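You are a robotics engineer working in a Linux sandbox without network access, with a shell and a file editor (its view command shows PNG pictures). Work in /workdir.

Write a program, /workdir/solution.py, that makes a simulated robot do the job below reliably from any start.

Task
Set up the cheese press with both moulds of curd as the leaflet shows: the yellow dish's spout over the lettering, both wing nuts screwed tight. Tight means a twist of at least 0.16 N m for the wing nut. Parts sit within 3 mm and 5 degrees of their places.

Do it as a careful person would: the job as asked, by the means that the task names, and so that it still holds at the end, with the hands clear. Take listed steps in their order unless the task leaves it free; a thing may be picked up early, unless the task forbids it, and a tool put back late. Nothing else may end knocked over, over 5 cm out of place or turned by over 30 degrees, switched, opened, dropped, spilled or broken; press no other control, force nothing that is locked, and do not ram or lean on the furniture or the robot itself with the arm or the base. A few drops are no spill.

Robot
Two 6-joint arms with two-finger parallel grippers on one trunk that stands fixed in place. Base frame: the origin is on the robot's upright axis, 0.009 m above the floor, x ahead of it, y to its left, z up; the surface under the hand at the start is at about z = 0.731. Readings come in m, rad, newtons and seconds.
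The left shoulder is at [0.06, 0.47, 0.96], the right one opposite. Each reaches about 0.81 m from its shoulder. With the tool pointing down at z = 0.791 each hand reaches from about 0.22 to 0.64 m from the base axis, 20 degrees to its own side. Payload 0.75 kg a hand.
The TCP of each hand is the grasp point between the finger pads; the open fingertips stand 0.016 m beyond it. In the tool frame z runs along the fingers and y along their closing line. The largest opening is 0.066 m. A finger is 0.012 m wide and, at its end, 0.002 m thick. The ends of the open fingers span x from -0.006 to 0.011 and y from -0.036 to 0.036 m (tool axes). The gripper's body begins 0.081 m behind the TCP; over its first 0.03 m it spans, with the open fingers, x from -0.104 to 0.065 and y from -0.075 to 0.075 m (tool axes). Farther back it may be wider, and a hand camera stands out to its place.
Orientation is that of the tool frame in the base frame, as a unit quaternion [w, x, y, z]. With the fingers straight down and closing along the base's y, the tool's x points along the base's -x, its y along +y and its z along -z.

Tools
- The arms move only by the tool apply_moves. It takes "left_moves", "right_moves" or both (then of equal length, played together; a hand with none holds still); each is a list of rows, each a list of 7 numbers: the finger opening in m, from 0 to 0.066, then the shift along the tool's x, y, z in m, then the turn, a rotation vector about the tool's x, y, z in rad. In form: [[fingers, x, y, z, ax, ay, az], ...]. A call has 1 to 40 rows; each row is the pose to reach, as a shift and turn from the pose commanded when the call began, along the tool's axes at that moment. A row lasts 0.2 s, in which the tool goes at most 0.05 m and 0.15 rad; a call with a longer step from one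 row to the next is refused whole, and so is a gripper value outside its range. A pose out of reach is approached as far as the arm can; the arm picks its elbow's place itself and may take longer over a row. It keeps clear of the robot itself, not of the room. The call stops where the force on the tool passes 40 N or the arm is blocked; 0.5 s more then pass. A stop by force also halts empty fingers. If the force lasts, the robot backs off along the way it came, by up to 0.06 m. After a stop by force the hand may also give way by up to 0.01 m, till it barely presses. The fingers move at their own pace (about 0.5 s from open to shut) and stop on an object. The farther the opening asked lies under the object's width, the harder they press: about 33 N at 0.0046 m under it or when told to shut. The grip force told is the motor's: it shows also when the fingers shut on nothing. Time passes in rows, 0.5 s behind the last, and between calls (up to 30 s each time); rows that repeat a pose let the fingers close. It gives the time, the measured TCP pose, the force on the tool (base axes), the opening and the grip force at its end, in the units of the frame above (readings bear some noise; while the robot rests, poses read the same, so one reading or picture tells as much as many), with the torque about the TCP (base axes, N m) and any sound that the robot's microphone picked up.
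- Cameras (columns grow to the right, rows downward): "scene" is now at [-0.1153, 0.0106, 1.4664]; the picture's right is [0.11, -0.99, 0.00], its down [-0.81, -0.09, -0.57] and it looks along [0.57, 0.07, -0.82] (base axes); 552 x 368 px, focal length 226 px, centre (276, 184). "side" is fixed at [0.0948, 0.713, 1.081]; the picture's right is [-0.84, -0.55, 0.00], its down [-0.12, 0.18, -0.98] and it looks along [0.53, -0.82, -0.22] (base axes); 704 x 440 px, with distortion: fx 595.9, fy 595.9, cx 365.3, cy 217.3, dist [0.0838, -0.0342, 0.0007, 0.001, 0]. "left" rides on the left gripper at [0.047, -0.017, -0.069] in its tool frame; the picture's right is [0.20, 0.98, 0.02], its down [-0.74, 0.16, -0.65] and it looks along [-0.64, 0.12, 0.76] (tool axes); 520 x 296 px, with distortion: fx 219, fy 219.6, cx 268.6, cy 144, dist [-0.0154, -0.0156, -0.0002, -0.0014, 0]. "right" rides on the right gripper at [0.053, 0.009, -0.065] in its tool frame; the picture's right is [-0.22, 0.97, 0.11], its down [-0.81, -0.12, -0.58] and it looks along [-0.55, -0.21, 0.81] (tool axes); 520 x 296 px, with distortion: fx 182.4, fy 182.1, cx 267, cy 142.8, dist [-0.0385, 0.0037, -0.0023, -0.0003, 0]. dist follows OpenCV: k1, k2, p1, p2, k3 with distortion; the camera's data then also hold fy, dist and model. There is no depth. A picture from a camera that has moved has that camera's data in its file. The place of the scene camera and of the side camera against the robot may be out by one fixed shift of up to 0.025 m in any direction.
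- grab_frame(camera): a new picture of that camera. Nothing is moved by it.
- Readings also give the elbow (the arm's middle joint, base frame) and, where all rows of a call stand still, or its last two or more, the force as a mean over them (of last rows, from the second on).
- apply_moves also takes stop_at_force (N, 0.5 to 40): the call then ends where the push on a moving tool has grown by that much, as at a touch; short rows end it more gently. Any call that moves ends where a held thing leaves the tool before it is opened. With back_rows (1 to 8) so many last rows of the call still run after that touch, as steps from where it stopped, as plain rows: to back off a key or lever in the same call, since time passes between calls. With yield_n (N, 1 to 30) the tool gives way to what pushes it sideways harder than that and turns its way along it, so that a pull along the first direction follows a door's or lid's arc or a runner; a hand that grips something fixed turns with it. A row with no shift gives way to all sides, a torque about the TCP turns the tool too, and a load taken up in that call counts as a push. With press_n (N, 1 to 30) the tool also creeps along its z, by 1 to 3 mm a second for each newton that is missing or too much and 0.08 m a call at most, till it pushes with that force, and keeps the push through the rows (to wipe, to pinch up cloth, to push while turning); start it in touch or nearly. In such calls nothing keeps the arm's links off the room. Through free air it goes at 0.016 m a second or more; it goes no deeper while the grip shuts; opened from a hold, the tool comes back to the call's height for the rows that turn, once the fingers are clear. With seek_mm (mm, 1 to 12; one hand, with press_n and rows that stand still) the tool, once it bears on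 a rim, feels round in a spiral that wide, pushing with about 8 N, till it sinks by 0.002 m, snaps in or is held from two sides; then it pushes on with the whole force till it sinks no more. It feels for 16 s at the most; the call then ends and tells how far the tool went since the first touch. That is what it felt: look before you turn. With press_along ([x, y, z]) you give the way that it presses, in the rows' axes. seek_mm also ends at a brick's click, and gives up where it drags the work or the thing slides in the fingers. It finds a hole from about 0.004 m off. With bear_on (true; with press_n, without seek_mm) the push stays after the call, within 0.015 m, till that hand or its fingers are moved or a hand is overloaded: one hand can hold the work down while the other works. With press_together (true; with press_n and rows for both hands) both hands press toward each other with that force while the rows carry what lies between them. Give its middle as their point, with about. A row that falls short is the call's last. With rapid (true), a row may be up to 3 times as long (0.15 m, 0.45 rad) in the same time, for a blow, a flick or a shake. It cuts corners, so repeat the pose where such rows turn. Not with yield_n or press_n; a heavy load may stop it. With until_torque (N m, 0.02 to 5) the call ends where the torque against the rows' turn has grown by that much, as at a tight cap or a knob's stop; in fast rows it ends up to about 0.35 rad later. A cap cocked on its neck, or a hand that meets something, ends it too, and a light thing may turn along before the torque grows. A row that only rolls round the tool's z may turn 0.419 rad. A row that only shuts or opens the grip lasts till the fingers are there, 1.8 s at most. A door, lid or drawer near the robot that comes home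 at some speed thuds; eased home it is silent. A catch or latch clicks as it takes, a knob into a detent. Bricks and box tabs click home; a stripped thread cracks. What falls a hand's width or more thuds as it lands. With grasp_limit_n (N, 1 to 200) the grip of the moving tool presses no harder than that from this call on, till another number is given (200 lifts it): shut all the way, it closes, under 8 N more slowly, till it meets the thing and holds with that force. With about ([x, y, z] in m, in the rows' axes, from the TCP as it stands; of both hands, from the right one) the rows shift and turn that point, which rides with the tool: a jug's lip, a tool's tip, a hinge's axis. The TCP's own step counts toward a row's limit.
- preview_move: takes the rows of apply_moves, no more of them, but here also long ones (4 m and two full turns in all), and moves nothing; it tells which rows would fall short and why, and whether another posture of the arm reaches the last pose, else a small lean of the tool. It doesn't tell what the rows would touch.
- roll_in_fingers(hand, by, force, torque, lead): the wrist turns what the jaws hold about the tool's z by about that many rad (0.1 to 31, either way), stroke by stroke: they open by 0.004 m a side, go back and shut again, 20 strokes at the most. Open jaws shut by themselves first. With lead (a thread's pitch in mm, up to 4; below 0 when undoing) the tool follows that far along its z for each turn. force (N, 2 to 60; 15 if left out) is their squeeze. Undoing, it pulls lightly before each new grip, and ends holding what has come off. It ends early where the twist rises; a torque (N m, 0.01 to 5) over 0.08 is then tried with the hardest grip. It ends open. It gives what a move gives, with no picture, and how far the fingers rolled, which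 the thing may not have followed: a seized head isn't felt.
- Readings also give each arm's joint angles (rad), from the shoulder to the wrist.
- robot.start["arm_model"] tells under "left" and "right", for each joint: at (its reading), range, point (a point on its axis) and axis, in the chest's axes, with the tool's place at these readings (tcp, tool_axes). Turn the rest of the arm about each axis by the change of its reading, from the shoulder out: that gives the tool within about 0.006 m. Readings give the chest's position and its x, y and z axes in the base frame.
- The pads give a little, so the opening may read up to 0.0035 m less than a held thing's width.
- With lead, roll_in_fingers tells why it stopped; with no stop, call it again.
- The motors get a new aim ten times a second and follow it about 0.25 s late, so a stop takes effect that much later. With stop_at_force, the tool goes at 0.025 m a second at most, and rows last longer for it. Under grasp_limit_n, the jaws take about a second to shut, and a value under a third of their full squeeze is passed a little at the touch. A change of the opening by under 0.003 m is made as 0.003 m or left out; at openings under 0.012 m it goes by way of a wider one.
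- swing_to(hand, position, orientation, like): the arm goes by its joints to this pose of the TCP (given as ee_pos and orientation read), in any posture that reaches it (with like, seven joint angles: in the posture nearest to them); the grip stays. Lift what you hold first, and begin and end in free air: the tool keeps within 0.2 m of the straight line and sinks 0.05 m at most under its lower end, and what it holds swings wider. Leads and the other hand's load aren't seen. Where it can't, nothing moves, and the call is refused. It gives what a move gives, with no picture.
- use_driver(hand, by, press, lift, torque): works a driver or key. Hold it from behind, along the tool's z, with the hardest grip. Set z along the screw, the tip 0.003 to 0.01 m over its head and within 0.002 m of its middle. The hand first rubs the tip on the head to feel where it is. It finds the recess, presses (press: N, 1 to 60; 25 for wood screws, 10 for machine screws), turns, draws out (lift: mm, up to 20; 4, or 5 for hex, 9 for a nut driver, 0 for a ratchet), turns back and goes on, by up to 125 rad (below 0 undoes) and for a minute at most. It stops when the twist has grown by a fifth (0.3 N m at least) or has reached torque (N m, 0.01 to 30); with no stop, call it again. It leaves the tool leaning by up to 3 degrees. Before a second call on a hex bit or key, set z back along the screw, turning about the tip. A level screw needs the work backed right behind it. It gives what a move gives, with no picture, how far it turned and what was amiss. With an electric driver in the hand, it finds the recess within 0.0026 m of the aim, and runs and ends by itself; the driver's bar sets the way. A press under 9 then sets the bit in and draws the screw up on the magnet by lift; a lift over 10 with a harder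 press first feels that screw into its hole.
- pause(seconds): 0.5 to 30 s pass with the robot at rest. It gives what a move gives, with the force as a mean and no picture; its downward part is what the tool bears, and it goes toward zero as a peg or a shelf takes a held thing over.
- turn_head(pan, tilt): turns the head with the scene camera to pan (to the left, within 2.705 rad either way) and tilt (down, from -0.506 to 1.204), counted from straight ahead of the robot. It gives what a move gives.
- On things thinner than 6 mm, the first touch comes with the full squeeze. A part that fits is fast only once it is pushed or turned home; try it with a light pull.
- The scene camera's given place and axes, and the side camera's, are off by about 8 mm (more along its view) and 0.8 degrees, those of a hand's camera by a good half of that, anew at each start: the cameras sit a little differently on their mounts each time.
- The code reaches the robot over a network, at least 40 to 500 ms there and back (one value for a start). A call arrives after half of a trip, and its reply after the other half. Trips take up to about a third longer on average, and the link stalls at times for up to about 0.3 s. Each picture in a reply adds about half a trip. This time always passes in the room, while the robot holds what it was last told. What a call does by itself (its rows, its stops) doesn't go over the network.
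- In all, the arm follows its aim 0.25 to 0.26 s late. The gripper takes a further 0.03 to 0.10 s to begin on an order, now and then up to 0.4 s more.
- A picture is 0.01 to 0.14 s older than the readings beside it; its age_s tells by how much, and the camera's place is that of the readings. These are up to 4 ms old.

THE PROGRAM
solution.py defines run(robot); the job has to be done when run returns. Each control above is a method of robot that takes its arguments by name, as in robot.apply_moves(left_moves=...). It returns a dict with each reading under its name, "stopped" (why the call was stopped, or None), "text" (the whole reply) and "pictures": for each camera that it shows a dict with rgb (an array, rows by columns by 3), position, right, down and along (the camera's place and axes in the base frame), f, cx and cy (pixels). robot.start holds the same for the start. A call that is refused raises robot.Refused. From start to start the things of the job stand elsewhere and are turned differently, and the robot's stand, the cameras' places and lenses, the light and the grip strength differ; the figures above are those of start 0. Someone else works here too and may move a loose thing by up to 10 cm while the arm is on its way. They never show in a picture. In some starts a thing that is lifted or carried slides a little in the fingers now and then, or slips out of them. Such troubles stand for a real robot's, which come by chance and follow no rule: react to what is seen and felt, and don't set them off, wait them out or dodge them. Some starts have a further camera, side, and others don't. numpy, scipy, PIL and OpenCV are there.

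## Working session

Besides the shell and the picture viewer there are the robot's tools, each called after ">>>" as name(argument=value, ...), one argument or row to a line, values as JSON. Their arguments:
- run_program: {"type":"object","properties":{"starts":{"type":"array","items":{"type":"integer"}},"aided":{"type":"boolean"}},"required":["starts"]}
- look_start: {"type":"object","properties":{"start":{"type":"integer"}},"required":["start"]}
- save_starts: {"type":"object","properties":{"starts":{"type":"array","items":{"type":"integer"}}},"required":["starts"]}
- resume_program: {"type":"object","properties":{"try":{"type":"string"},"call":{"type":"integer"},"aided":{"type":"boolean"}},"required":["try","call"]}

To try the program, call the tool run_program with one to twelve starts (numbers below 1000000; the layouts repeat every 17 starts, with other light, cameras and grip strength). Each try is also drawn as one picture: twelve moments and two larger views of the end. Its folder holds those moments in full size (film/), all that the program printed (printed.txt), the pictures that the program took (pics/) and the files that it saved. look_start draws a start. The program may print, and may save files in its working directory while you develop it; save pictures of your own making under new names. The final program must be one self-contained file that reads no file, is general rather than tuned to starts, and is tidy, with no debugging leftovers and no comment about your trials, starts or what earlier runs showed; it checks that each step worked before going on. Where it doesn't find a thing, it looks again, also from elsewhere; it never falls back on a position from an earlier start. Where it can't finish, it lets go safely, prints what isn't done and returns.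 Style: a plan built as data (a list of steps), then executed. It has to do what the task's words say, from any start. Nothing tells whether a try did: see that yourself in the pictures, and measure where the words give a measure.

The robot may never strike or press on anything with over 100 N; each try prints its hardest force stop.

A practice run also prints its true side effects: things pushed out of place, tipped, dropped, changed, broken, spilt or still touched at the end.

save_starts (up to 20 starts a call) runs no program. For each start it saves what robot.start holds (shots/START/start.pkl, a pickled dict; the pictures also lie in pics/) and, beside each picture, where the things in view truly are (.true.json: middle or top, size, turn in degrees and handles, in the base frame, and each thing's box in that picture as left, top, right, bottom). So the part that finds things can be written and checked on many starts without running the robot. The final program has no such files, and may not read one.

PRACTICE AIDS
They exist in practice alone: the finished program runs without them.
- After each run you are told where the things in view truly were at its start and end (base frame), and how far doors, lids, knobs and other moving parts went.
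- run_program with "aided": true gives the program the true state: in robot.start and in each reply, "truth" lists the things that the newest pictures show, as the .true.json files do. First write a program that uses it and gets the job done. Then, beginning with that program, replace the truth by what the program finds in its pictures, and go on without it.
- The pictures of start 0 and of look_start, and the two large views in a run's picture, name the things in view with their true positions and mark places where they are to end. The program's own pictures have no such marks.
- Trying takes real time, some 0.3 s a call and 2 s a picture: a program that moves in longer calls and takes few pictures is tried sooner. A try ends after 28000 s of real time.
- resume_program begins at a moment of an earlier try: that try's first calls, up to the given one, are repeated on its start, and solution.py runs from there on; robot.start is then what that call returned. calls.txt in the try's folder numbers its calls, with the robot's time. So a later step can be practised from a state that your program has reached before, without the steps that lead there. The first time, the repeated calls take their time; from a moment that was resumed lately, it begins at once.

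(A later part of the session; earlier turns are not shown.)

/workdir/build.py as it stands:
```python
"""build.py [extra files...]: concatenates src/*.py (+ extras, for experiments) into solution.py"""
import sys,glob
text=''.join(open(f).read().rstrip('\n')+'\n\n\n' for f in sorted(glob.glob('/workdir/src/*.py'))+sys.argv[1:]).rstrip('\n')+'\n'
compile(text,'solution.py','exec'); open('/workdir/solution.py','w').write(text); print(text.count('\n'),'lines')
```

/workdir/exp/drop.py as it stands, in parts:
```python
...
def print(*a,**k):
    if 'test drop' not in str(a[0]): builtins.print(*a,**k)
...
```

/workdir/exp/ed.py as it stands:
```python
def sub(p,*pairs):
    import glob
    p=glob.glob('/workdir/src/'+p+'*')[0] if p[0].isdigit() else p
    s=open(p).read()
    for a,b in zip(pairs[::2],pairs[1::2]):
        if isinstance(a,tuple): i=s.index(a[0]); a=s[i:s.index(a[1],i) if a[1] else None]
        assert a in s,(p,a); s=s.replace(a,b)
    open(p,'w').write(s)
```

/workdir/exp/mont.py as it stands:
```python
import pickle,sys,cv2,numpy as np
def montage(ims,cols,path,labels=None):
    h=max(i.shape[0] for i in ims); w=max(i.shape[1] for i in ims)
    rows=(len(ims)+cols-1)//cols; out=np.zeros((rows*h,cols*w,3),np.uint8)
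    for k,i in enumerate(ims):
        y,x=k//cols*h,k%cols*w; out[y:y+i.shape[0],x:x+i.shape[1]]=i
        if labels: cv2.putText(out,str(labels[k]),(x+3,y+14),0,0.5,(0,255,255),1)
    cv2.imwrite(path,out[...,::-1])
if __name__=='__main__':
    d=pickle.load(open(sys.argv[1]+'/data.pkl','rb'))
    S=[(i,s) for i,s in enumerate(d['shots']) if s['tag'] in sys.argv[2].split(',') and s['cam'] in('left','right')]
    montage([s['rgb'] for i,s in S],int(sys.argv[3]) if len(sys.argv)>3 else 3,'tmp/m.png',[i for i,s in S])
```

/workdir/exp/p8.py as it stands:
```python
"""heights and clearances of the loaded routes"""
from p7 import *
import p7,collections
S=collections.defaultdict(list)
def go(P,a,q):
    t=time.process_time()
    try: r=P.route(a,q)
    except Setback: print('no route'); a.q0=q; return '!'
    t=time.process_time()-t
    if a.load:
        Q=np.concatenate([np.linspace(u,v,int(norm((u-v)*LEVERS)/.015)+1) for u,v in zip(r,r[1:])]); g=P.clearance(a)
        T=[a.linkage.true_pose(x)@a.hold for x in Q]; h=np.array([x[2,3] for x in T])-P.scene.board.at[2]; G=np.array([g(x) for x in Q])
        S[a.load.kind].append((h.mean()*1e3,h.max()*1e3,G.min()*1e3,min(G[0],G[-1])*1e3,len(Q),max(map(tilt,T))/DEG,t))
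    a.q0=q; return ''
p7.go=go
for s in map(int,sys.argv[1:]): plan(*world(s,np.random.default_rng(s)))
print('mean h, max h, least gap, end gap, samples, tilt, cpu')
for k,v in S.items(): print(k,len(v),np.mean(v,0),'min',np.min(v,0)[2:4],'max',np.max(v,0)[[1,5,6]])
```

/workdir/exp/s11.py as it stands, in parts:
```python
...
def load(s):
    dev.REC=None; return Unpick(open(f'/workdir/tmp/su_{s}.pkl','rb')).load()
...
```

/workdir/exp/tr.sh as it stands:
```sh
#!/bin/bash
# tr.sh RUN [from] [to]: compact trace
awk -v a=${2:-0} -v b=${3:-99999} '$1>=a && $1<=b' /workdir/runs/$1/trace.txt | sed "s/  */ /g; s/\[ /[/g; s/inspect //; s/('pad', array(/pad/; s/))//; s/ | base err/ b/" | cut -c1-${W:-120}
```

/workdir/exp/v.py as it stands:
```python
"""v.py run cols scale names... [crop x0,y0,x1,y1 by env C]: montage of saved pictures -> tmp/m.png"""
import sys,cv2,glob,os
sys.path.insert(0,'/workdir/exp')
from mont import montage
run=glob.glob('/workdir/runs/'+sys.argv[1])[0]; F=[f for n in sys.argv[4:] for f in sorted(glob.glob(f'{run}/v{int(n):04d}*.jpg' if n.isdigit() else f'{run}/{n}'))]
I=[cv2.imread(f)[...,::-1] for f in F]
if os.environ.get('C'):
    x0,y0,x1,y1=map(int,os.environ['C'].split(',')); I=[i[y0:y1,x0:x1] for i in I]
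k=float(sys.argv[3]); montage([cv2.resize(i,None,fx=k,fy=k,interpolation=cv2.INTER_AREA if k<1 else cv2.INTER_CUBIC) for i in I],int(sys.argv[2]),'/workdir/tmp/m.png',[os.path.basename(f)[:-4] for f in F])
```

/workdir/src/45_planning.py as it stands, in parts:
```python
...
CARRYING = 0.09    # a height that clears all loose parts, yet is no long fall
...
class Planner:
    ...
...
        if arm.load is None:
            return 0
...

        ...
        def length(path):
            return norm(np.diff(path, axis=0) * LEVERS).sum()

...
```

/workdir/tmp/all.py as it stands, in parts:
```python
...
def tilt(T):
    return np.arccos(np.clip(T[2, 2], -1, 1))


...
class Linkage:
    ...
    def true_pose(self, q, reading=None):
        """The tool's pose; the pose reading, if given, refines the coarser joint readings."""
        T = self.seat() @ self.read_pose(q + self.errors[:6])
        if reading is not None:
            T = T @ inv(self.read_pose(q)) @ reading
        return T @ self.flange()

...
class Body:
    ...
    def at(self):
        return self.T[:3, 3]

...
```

```bash
cd /workdir/exp && grep -q "def astray" ../src/45_planning.py && python - <<'E'
from ed import sub
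sub('45',('        def astray(q):','        def length(path):'),'',' + 2 * astray(q) ** 2',' + self.unease(arm, q)',
'''    def route(self, arm, goal):
''','''    def unease(self, arm, q):
        """A cost that grows as the load leaves its carrying height, or tips."""
        if arm.load is None:
            return 0
        T = arm.linkage.true_pose(q) @ arm.hold
        tipping = 0 if arm.load.toppled else tilt(T)
        return 2 * (T[2, 3] - self.scene.board.at[2] - CARRYING) ** 2 + 0.06 * tipping ** 2

    def route(self, arm, goal):
''')
E
python p8.py $(seq 17 25) > ../tmp/p8_a.txt & python p8.py $(seq 26 33); wait; cat ../tmp/p8_a.txt
```

```text
mean h, max h, least gap, end gap, samples, tilt, cpu
dish 10 [111.82 147.6   13.14  14.4   51.8   14.94   1.34] min [3.2 3.2] max [270.49  76.73   2.36]
mould 19 [ 88.18 111.8   22.13  22.58  58.53   9.01   2.02] min [14.66 14.66] max [204.33  52.66  14.18]
follower 17 [105.54 148.59  21.    21.72  61.    22.53   4.76] min [15.45 15.45] max [150.89  86.23  17.23]
beam 9 [145.66 190.99  19.43  19.74  32.44   1.44   1.06] min [12.07 12.07] max [239.57  11.46   2.21]
nut 17 [131.61 203.48  24.31  28.46  41.12   3.96   0.95] min [16.91 16.91] max [228.47  18.89   2.77]
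mean h, max h, least gap, end gap, samples, tilt, cpu
dish 15 [ 93.98 114.85  18.87  20.46  53.13   8.22   1.18] min [7.18 7.18] max [234.72  53.24   4.1 ]
mould 20 [ 88.98 111.43  22.37  22.42  59.5    5.33   1.65] min [12.75 12.75] max [206.5   40.98  11.11]
follower 20 [101.61 142.94  21.49  23.61  53.8   19.57   4.  ] min [11.01 13.68] max [175.82  79.5   19.03]
beam 10 [141.55 179.41  15.55  17.47  33.9    5.82   1.17] min [7.49 7.49] max [206.31  11.46   1.91]
nut 20 [127.48 193.72  24.28  27.7   46.55   7.91   1.41] min [16.39 16.39] max [222.71  51.35   6.74]
```

```bash
cd /workdir/exp && python - <<'E'
from ed import sub
sub('45',('    def unease(self, arm, q):','    def route(self'),'''    def unease(self, arm, q):
        """A cost that grows as the load leaves its carrying height."""
        if arm.load is None:
            return 0
        height = (arm.linkage.true_pose(q) @ arm.hold)[2, 3] - self.scene.board.at[2]
        return 2 * (height - CARRYING) ** 2

''')
E
cd .. && sed -n '/def unease/,/def viewpoint/p' src/45_planning.py && python build.py exp/harness.py exp/full.py
```

```text
    def unease(self, arm, q):
        """A cost that grows as the load leaves its carrying height."""
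        if arm.load is None:
            return 0
        height = (arm.linkage.true_pose(q) @ arm.hold)[2, 3] - self.scene.board.at[2]
        return 2 * (height - CARRYING) ** 2

    def route(self, arm, goal):
        """Joint readings to pass through on a short, low and clear way to the goal."""
        gap, start, risks = self.clearance(arm), arm.q, {}
        least = min(0.009, gap(start), gap(goal)) - 3 * MM

        def detours(q):
            T = arm.linkage.true_pose(q)
            outward = rz(arm.linkage.bearing(T[:3, 3]))[:, 0]
            shifts = [up * UP - back * outward
                      for up, back in product((0.05, 0.1, 0.16, 0.23), (0, 0.07, 0.16))]
            if arm.load:    # round the studs
                shifts += product((-0.12, -0.07, 0.07), (-0.06, 0, 0.06), [0.02])
            found = np.r_[arm.linkage.solve(np.array([shifted(T, shift) for shift in shifts])),
                          q - np.outer((0.2, 0.4), (0, 1, 0, 0, 0, 0))]
            return [q, *found[leeway(found) > min(0.03, leeway(q) - 0.01)]]

        def length(path):
            return norm(np.diff(path, axis=0) * LEVERS).sum()

        def risk(*leg):
            key = np.array(leg).tobytes()
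            if key not in risks:
                risks[key] = 0
                samples = np.linspace(*leg, int(length(leg) / 0.015) + 1)
                for q in np.r_[samples[4::5], samples]:
                    room = gap(q)
                    if room < least:
                        risks[key] = NEVER
                        break
                    risks[key] += 0.3 * max(0, 1 - room / 0.03) ** 2 + self.unease(arm, q)
            return risks[key]

        best, chosen = NEVER, None
        paths = [[start, *vias, goal] for vias in product(detours(start), detours(goal))]
        for path in sorted(paths, key=length):
            cost = length(path)
            for index in (0, 2, 1):
                cost += risk(*path[index:index + 2]) if cost < best else 0
            if cost < best:
                best, chosen = cost, path
        if chosen is None:
            raise Setback(f"no clear way for the {arm.side} arm")
        return chosen

    def viewpoint(self, arm, target, distances, cost):
2643 lines
```

```bash
cd /workdir && W=150 exp/tr.sh 049_start88 880 960 | cut -c1-130
```

```text
880 DROP beam [8.2 90.9 112.8]
881 SETBACK Stopped('test drop') ['fit:2106', 'insert:2065', 'carry:2027', 'go:1937', 'travel:2626']
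882 LOST beam [569.6 20.5 859.4]
884 #### lower the beam over the studs clock 2978.2 cpu 647 real 2995
896 SEARCH beam 5 [(4, 0, 0.66)] [([0.571, 0.024, 0.763], 100.0, 0)]
902 SEARCH beam 8 [(3, 0, 0.8)] [([0.571, 0.024, 0.763], 100.0, 0)]
902 FOUND beam [569.9 20.6 762. ] 0 press [8.1 92. 9.6]
902 == transfer beam right pad [109.9 0. 9.9] lean 39 cant 10 cost 68.1 [590. -120. 752.6]
907 locate beam 0.81 err [-1.6 -3.6 -0.3] tilt 0.1/0 w 43.2 
910 locate beam 0.83 err [-1.9 -3.6 -0.4] tilt 0.1/0 w 43.2 
915 locate beam 0.8 err [-2.1 -2.7 -0.9] tilt 5.0/11 w 29.7 pad[-117.2, -0.9, 9.2]
918 locate beam 0.82 err [-2.3 -2.6 0. ] tilt 4.9/6 w 29.7 pad[-117.1, -0.1, 8.9]
921 == transfer beam right pad [0. 0. 9.6] lean 32 cant 10 cost 2.6 
924 locate beam 0.73 err [-3.6 2.3 5.6] tilt 0.5/17 w 43.8 
924 SETBACK Setback('the beam has shifted') ['fit:2104', 'pick:1977']
924 #### lower the beam over the studs clock 3122.8 cpu 691 real 3145
926 == transfer beam right pad [0. 0. 9.6] lean 32 cant -10 cost 3.1 
929 locate beam 0.58 err [-6.1 -1.8 6.4] tilt 0.5/17 w 43.8 
934 locate beam 0.57 err [-6.9 -2.1 5.9] tilt 0.7/17 w 43.8 
936 SETBACK Setback('the fingers missed the beam') ['fit:2104', 'pick:1982']
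938 #### lower the beam over the studs clock 3158.4 cpu 697 real 3170
940 == transfer beam right pad [0. 0. 9.6] lean 31 cant 11 cost 4.1 
943 locate beam 0.74 err [-3.9 2.1 6.2] tilt 0.6/0 w 42.9 
943 SETBACK Setback('the beam has shifted') ['fit:2104', 'pick:1977']
943 #### lower the beam over the studs clock 3175.7 cpu 701 real 3184
945 == transfer beam right pad [0. 0. 9.6] lean 32 cant -11 cost 4.7 
948 locate beam 0.64 err [-5.3 -15.3 4.9] tilt 0.4/0 w 42.9 
948 SETBACK Setback('the beam has shifted') ['fit:2104', 'pick:1977']
948 #### lower the beam over the studs clock 3196.2 cpu 705 real 3200
950 == transfer beam right pad [0. 0. 9.6] lean 32 cant 10 cost 5.9 
953 locate beam 0.79 err [-3.2 -0.2 3.7] tilt 0.4/0 w 42.9 
953 SETBACK Setback('the beam has shifted') ['fit:2104', 'pick:1977']
954 #### end cpu 710 real 3226
```

```bash
cd /workdir && python exp/v.py 049_start88 2 0.7 918 924 929 953 && python -c "
import cv2; print(cv2.imread('tmp/m.png').shape)"
```

```text
(2060, 1546, 3)
```

View /workdir/tmp/m.png

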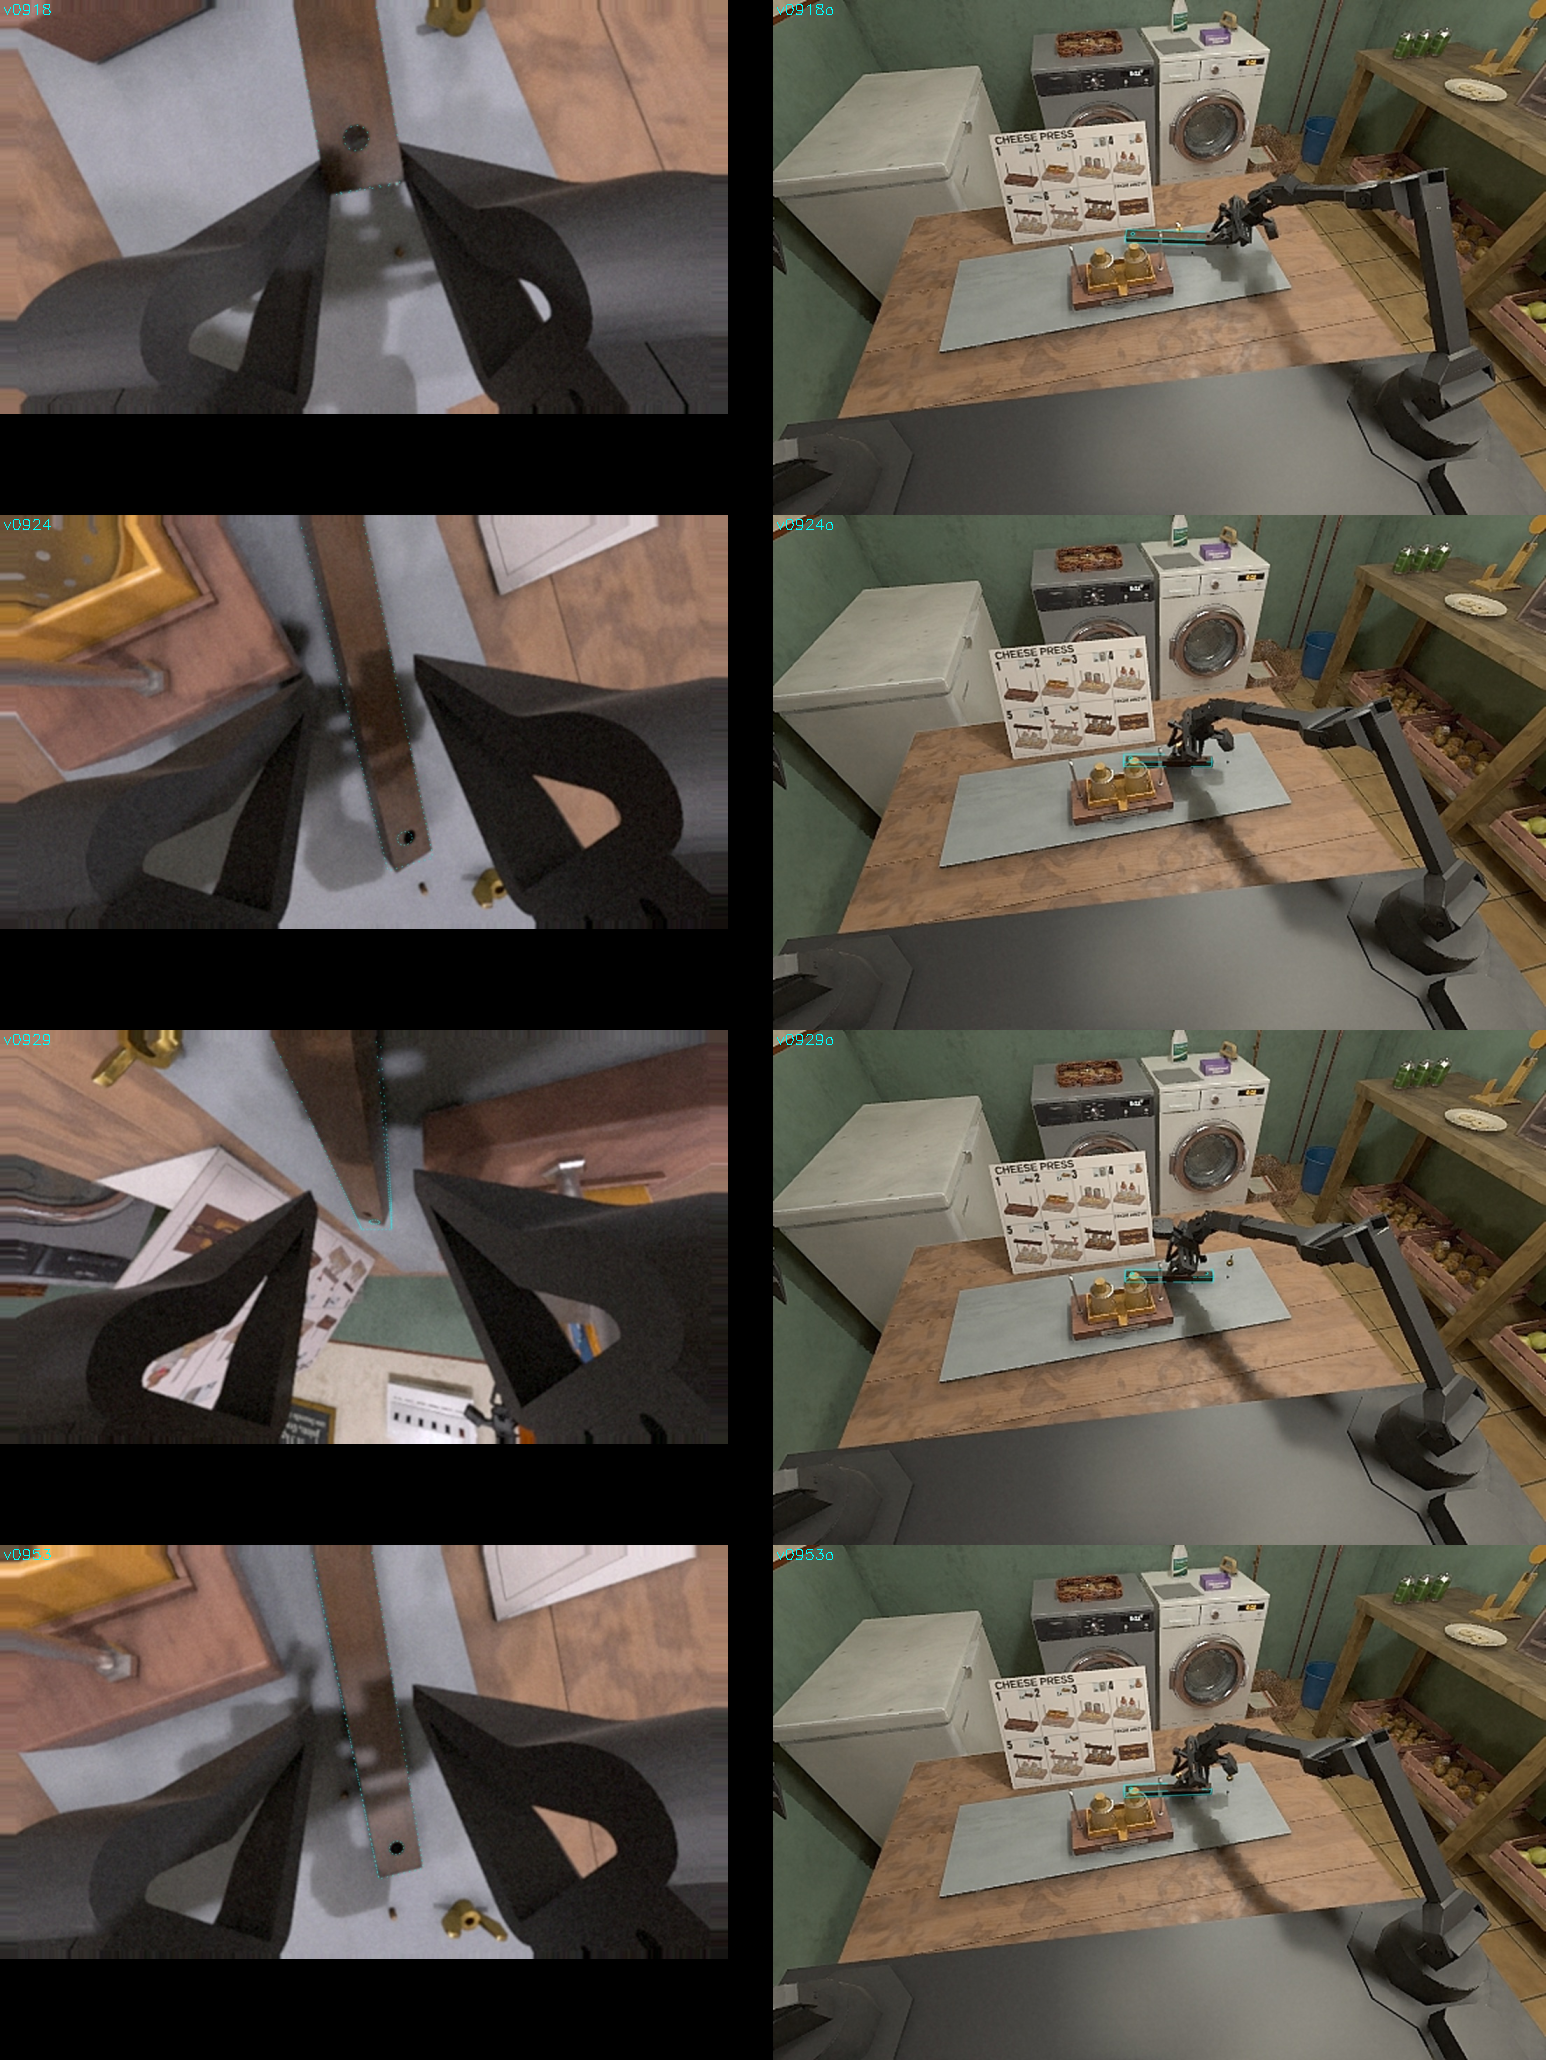

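```bash
cd /workdir && ls && wc -l src/* && cat src/60_handling.py
```

```text
build.py
exp
pics
runs
shots
solution.py
src
start0
tmp
   228 src/00_geometry.py
   265 src/10_shapes.py
   315 src/20_vision.py
   326 src/30_scene.py
   109 src/35_swarm.py
   160 src/40_arm.py
   315 src/45_planning.py
   150 src/50_eyes.py
   274 src/60_handling.py
   130 src/62_searching.py
   142 src/65_screwing.py
    90 src/70_job.py
  2504 total
# ------------------------------------------------------------------- handling

# Where each kind belongs, in millimetres of the kind that guides it: distance from the middle,
# height at rest, height at which the guide begins, and the heights under which all of its foot
# is seen when it has entered and when it rests.
SEATS = {
    "dish": ("base", 0, DECK, RAIL_TOP, 39, 37.8),
    "mould": ("dish", RING_X, DISH_FLOOR, RING_TOP, 8.3, 8),
    "follower": ("mould", 0, CURD_TOP, MOULD_TOP, 67, 58),
    "beam": ("base", 0, DECK + DISH_FLOOR + CURD_TOP + FOLLOWER_TOP, STUD_TOP, 172, 144.5),
    "nut": ("base", STUD_X, STUD_TOP - 5, STUD_TOP, 172.6, 172.6),
}
# How a part may have moved in the fingers: degrees about their closing line, millimetres down.
SLIPS = [(0, 5), (10, 0), (-10, 0), (0, 10), (22, 3), (-22, 3), (42, 1), (-42, 1)]


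class Seat:
    """One place on the press; side is -1 on the left, 1 on the right and 0 in the middle."""

    def __init__(self, scene, kind, side):
        guide, x, self.rest, self.entry, self.entered, self.rested = SEATS[kind]
        self.guide = scene.seated.get((guide, side)) or scene.seated[guide, 0]
        self.kind, self.x = kind, side * x
        self.rise = max(HOVER, (self.entry - self.rest + 20) * MM)

    def point(self, height):
        return self.guide.spot(self.x, 0, height)

    def goals(self):
        turns = np.arange(0, 180, 15) * DEG if self.kind == "nut" else [0]
        return [pose(righted(self.guide.T) @ rz(turn), self.point(self.rest)) for turn in turns]

    def turn(self, part):
        """How far the part has yet to turn about the upright."""
        period = KEYED.get(self.kind)
        return wrap(heading(self.guide.T) - heading(part.T), period) if period else 0.0

    def pose(self, part, height):
        return pose(rz(self.turn(part)) @ righted(part.T), self.point(height))

    def miss(self, part):
        return norm((part.at - self.point(self.rest))[:2]) + 0.1 * abs(self.turn(part))

    def height(self, part):
        return self.guide.local(part.world(part.shape.foot))[:, 2].max() / MM

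    def holds(self, part):
        play = self.rested - self.rest + 2.5
        return self.rest - 6 < self.height(part) < self.rested and self.miss(part) < play * MM

    def settle(self, part):
        """Take the height and level of a seated part from its seat."""
        relative = inv(self.guide.T) @ part.T
        place = np.array([self.x, 0, self.rest]) * MM * part.gauge.scale
        place[:2] += np.clip(relative[:2, 3] - place[:2], -1.2 * MM, 1.2 * MM)
        part.T = self.guide.T @ pose(righted(relative), place)


class Hands:
    """Takes parts up and puts them in their seats."""

    def __init__(self, eyes):
        self.eyes, self.scene, self.arms = eyes, eyes.scene, eyes.arms
        self.planner = Planner(self.scene, self.arms)

    def go(self, arm, q):
        if np.abs(arm.q - q).max() > 0.03:
            arm.travel(self.planner.route(arm, q))

    def park(self, arm):
        self.go(arm, station(arm, *PARK))

    def park_both(self):
        with suppress(Setback):
            self.park(self.arms[1])
        for arm in self.arms:
            self.park(arm)

    def look_at(self, arm, target, distances, cost):
        arm.opening = OPEN
        self.go(arm, self.planner.viewpoint(arm, target, distances, cost))
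        return self.eyes.view(arm)

    def observe(self, arm, part, seat):
        """Bring the other hand's camera to where this one works; give the arms that see it."""
        helper, target = self.planner.other(arm), seat.point(seat.entry + 8)
        if part.kind == "beam":
            target = max((seat.guide.spot(x, 0, seat.entry) for x in (-STUD_X, STUD_X)),
                         key=lambda stud: stud @ arm.T[:3, 0])
        with suppress(Setback):
            self.look_at(helper, target, (0.13, 0.17, 0.22, 0.3),
                         self.eyes.doubt(arm, helper, part, seat.guide))
            return [arm, helper]
        return [arm]

    def pick(self, part, move):
        arm, relative = move.arm, inv(part.T) @ move.tool
        self.park(self.planner.other(arm))
        arm.opening = move.grasp.opening
        self.go(arm, arm.joints(shifted(move.tool, HOVER * move.lead)))
        for height in (0.55 * HOVER, 0):
            before = part.T
            if self.eyes.locate([arm], part, RESTING) < 0.4:
                part.T = before
                self.scene.lose(part)
                raise Setback(f"the {part.kind} is no longer where it was")
            if norm(part.at - before[:3, 3]) > 0.01:
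                raise Setback(f"the {part.kind} has shifted")
            arm.reach(shifted(part.T @ relative, height * move.lead))
        wedge = abs(relative[2, 1]) * (part.kind == "beam")    # slanting pads would ride up
        width = arm.grip(0, sink=0.025 * wedge)
        if width < MM or not -7 * MM < width - move.grasp.width < 9 * MM:
            raise Setback(f"the fingers missed the {part.kind}")
        arm.load, arm.hold = part, inv(arm.T) @ part.T
        arm.rise(HOVER, self.planner.way_out(arm))
        self.check_hold([arm])

    def check_hold(self, watchers):
        """See how the first arm's load sits in the fingers, where it may have slid or swung."""
        arm = watchers[0]
        part, tool = arm.load, arm.T
        pad, closing, across = apply(tool, PAD), tool[:3, 1], part.T[:3, 1]
        rolls = [np.eye(3)]
        if part.kind == "beam":    # it tends to turn its faces square to the pads
            rolls.append(rot(0.7 * np.cross(across, closing) * (across @ closing)))
        guesses = [shifted(turned(part.T, rot(closing * angle * DEG) @ roll, pad), -slide * MM * UP)
                   for angle, slide in SLIPS for roll in rolls]
        slack = np.maximum(GRIPPED, spread(0.08 * norm(pad - part.middle), 0))
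        if self.eyes.locate(watchers, part, slack, guesses) < 0.3:
            part.T = tool @ arm.hold
            raise Setback(f"cannot see the {part.kind} in the fingers")
        arm.hold = inv(tool) @ part.T

    def watch(self, watchers):
        """Place the first arm's load against the press."""
        part = watchers[0].load
        if self.eyes.inspect(watchers, part) < (0.8 if part.kind == "beam" else 0.5):
            self.check_hold(watchers)
            self.eyes.inspect(watchers, part)

    def check_curd(self, watchers, part):
        """Notice a mould that was found again upside down, which its outline hardly shows."""
        if part.kind == "mould" and part.kind in self.scene.last_seen:
            views = [self.eyes.view(arm) for arm in watchers]
            curd = Part("curd", part.T, part.gauge)
            if extent(views, curd, [part]) > 20 and likeness(views, [curd], [part]) < 0.22:
                part.T = part.flipped(part.T[:3, 0])
                watchers[0].hold = inv(watchers[0].T) @ part.T
                raise Setback("the mould is upside down")

    def carry(self, arm, goals, rise):
        """Bring the load over the easiest of these poses, and give that pose."""
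        grasp = Grasp(inv(arm.hold), arm.stance().width)
        _, tool = self.planner.hold(arm, grasp, arm.load, goals, rise, RESERVE)
        if tool is None:
            raise Setback(f"the {arm.load.kind} sits too awkwardly in the fingers")
        goal = tool @ arm.hold
        self.go(arm, arm.joints(shifted(tool, rise * UP)))
        self.check_hold([arm])
        return goal

    def release(self, arm, rise):
        arm.load = None
        arm.grip(arm.stance().width + 0.014)
        arm.rise(rise)

    def set_down(self, arm, spots):
        spot = self.carry(arm, spots, HOVER)
        arm.feel_down(shifted(spot, -2 * MM * UP) @ inv(arm.hold), 3 * MM)
        self.release(arm, HOVER)

    def enter(self, watchers, seat, sway):
        """Line the load up over its seat and ease it in; tell whether it has entered."""
        arm, part = watchers[0], watchers[0].load
        for _ in range(3):
            arm.reach(seat.pose(part, seat.entry + 5) @ inv(arm.hold), 2 * MM)
            self.watch(watchers)
            if seat.miss(part) < 2.5 * MM:
                break
        arm.feel_down(seat.pose(part, seat.entry - 8) @ inv(arm.hold), 0.5 * MM, sway)
        self.watch(watchers)
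        return seat.height(part) < seat.entered

    def slide_home(self, watchers, seat):
        """Lower the load along its guide; where it binds, ease it back and level it."""
        arm, part = watchers[0], watchers[0].load
        for sway in np.array([0.5, 1, 1.5, 1, 2]) * MM:
            arm.feel_down(seat.pose(part, seat.rest - 3) @ inv(arm.hold), 1.5 * MM, sway)
            self.watch(watchers)
            if seat.height(part) < seat.rested + 1:
                return
            arm.glide(seat.pose(part, seat.height(part) + 2) @ inv(arm.hold), 2 * MM, free=False)

    def insert(self, arm, seat):
        part = arm.load
        self.carry(arm, seat.goals(), seat.rise)
        arm.glide(seat.pose(part, seat.entry + 14) @ inv(arm.hold), 0.005)
        watchers = self.observe(arm, part, seat)
        for sway in np.array([1, 1.5, 2.2] * 2) * MM:
            self.watch(watchers)
            self.check_curd(watchers, part)
            if tilt(part.T) > 20 * DEG:
                raise Setback(f"the {part.kind} has turned in the fingers")
            if self.enter(watchers, seat, sway):
                break
            arm.glide(shifted(arm.T, 0.012 * UP), 0.004)
        else:
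            raise Setback(f"the {part.kind} does not go in")
        if seat.entry - seat.rest > 8:
            self.slide_home(watchers, seat)
        self.release(arm, HOVER)
        self.check_seat(watchers, part, seat)

    def check_seat(self, watchers, part, seat):
        """Accept a part that is seen in its seat, or that looks no worse when placed there."""
        seen, found = self.eyes.inspect(watchers, part), part.T
        if seen < 0.35 or not seat.holds(part):
            part.T = seat.pose(part, seat.rest)
            if self.eyes.inspect(watchers, part) < max(seen - 0.01, 0.35) or not seat.holds(part):
                part.T = found
                self.eyes.locate(watchers, part, GRIPPED)
                raise Setback(f"the {part.kind} does not sit right")
        self.check_curd(watchers, part)
        seat.settle(part)

    def fit(self, kind, side):
        """Move a loose part of this kind to its seat, by way of a resting place if need be."""
        scene, seat = self.scene, Seat(self.scene, kind, side)
        if not scene.loose(kind):
            raise Setback(f"cannot find a {kind}")
        part = max(scene.loose(kind), key=lambda part: (
            seat.miss(part) < 0.04, side * scene.base.local(part.at)[0]))
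        for _ in range(4):
            move = self.planner.transfer(part, seat.goals(), seat.rise)
            self.pick(part, move)
            if move.stopover is None:
                self.insert(move.arm, seat)
                scene.seated[kind, side] = part
                self.planner.tried.clear()
                return
            self.set_down(move.arm, [move.stopover])
        raise Setback(f"found no good grasp on the {kind}")

    def set_aside(self, arm):
        arm.rise(HOVER)
        with suppress(Setback):
            self.park(self.planner.other(arm))
        self.set_down(arm, self.planner.resting_places(arm.load))

    def lower(self, arm):
        """Let the load down onto whatever is under it."""
        gap, tool = self.planner.clearance(arm), arm.T
        with suppress(Setback):
            while gap(arm.joints(shifted(tool, -3 * MM * UP))) > 0:
                tool = shifted(tool, -3 * MM * UP)
        with suppress(Setback):
            arm.glide(tool, 0.004, free=False)
        self.release(arm, HOVER)

    def recover(self):
        """Leave both hands empty and in free air after a setback."""
        for arm in self.arms:
            for put_away in (self.set_aside, self.set_aside, self.lower):
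                with suppress(Setback):
                    if arm.load and arm.grip(0) < MM:
                        self.scene.lose(arm.load)
                        arm.load = None
                    if arm.load:
                        put_away(arm)
            with suppress(Setback):
                if arm.opening == 0:
                    self.release(arm, HOVER)
                elif self.planner.clearance(arm)(arm.q) < 0.01:
                    arm.rise(HOVER)
```

```bash
cd /workdir && cat src/70_job.py && cat build.py && cat exp/ed.py
```

```text
# ------------------------------------------------------------------------ job

ATTEMPTS = 12
LEFT, MIDDLE, RIGHT = -1, 0, 1


@dataclass(frozen=True)
class Step:
    words: str
    action: str
    place: tuple = ()


def build_plan():
    def on_both_sides(words, action, kind):
        return [Step(words.format(name), action, (kind, side))
                for name, side in (("left", LEFT), ("right", RIGHT))]

    return [
        Step("find the press and its parts", "survey"),
        Step("put the dish on the base, spout over the lettering", "seat", ("dish", MIDDLE)),
        *on_both_sides("stand the {} mould in the dish", "seat", "mould"),
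        *on_both_sides("put a follower on the {} curd", "seat", "follower"),
        Step("lower the beam over the studs", "seat", ("beam", MIDDLE)),
        *on_both_sides("put a wing nut on the {} stud", "seat", "nut"),
        *on_both_sides("screw the {} wing nut tight", "tighten", "nut"),
        Step("take the hands away", "withdraw"),
    ]


class Job:
    """Executes a plan; an action returns only after it has seen or felt that it worked."""

    def __init__(self, robot):
        machine = Machine(robot)
        self.eyes = Eyes(machine, [Arm(machine, side) for side in SIDES])
        self.hands = self.searcher = None
        self.done, self.failures = set(), Counter()
        self.setbacks = 0    # since the last step that worked

    def survey(self):
        if self.hands is None:
            views = self.eyes.survey(pan=-0.1 + 0.25 * np.sin(2 * self.setbacks))
            self.hands = Hands(self.eyes)
            self.searcher = Searcher(self.hands)
            self.searcher.read_lettering(views)

    def seat(self, kind, side):
        self.searcher.take_stock(thorough=self.setbacks > 0)
        self.hands.fit(kind, side)

    def tighten(self, kind, side):
        self.searcher.take_stock(thorough=self.setbacks > 0)
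        Spanner(self.hands, self.hands.scene.seated[kind, side]).tighten()

    def withdraw(self):
        self.hands.park_both()

    def pending(self, plan):
        return [step for step in plan if step not in self.done
                or step.place and step.place not in self.hands.scene.seated]

    def attempt(self, step):
        try:
            getattr(self, step.action)(*step.place)
        except (Setback, ValueError, cv2.error) as setback:
            print(f"Could not {step.words}: {setback}.")
            self.failures[step] += 1
            self.setbacks += 1
            if self.hands:
                self.hands.recover()
        else:
            self.done.add(step)
            self.setbacks = 0

    def execute(self, plan):
        while (steps := self.pending(plan)) and self.failures[steps[0]] < ATTEMPTS:
            self.attempt(steps[0])
        if steps and self.hands:
            with suppress(Setback):
                self.withdraw()
        return steps


def run(robot):
    undone = Job(robot).execute(build_plan())
    if undone:
        print("Not done:", "; ".join(step.words for step in undone))
    else:
        print("The press is set up and both wing nuts are tight.")
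"""build.py [extra files...]: concatenates src/*.py (+ extras, for experiments) into solution.py"""
import sys,glob
text=''.join(open(f).read().rstrip('\n')+'\n\n\n' for f in sorted(glob.glob('/workdir/src/*.py'))+sys.argv[1:]).rstrip('\n')+'\n'
compile(text,'solution.py','exec'); open('/workdir/solution.py','w').write(text); print(text.count('\n'),'lines')
def sub(p,*pairs):
    import glob
    p=glob.glob('/workdir/src/'+p+'*')[0] if p[0].isdigit() else p
    s=open(p).read()
    for a,b in zip(pairs[::2],pairs[1::2]):
        if isinstance(a,tuple): i=s.index(a[0]); a=s[i:s.index(a[1],i) if a[1] else None]
        assert a in s,(p,a); s=s.replace(a,b)
    open(p,'w').write(s)
```

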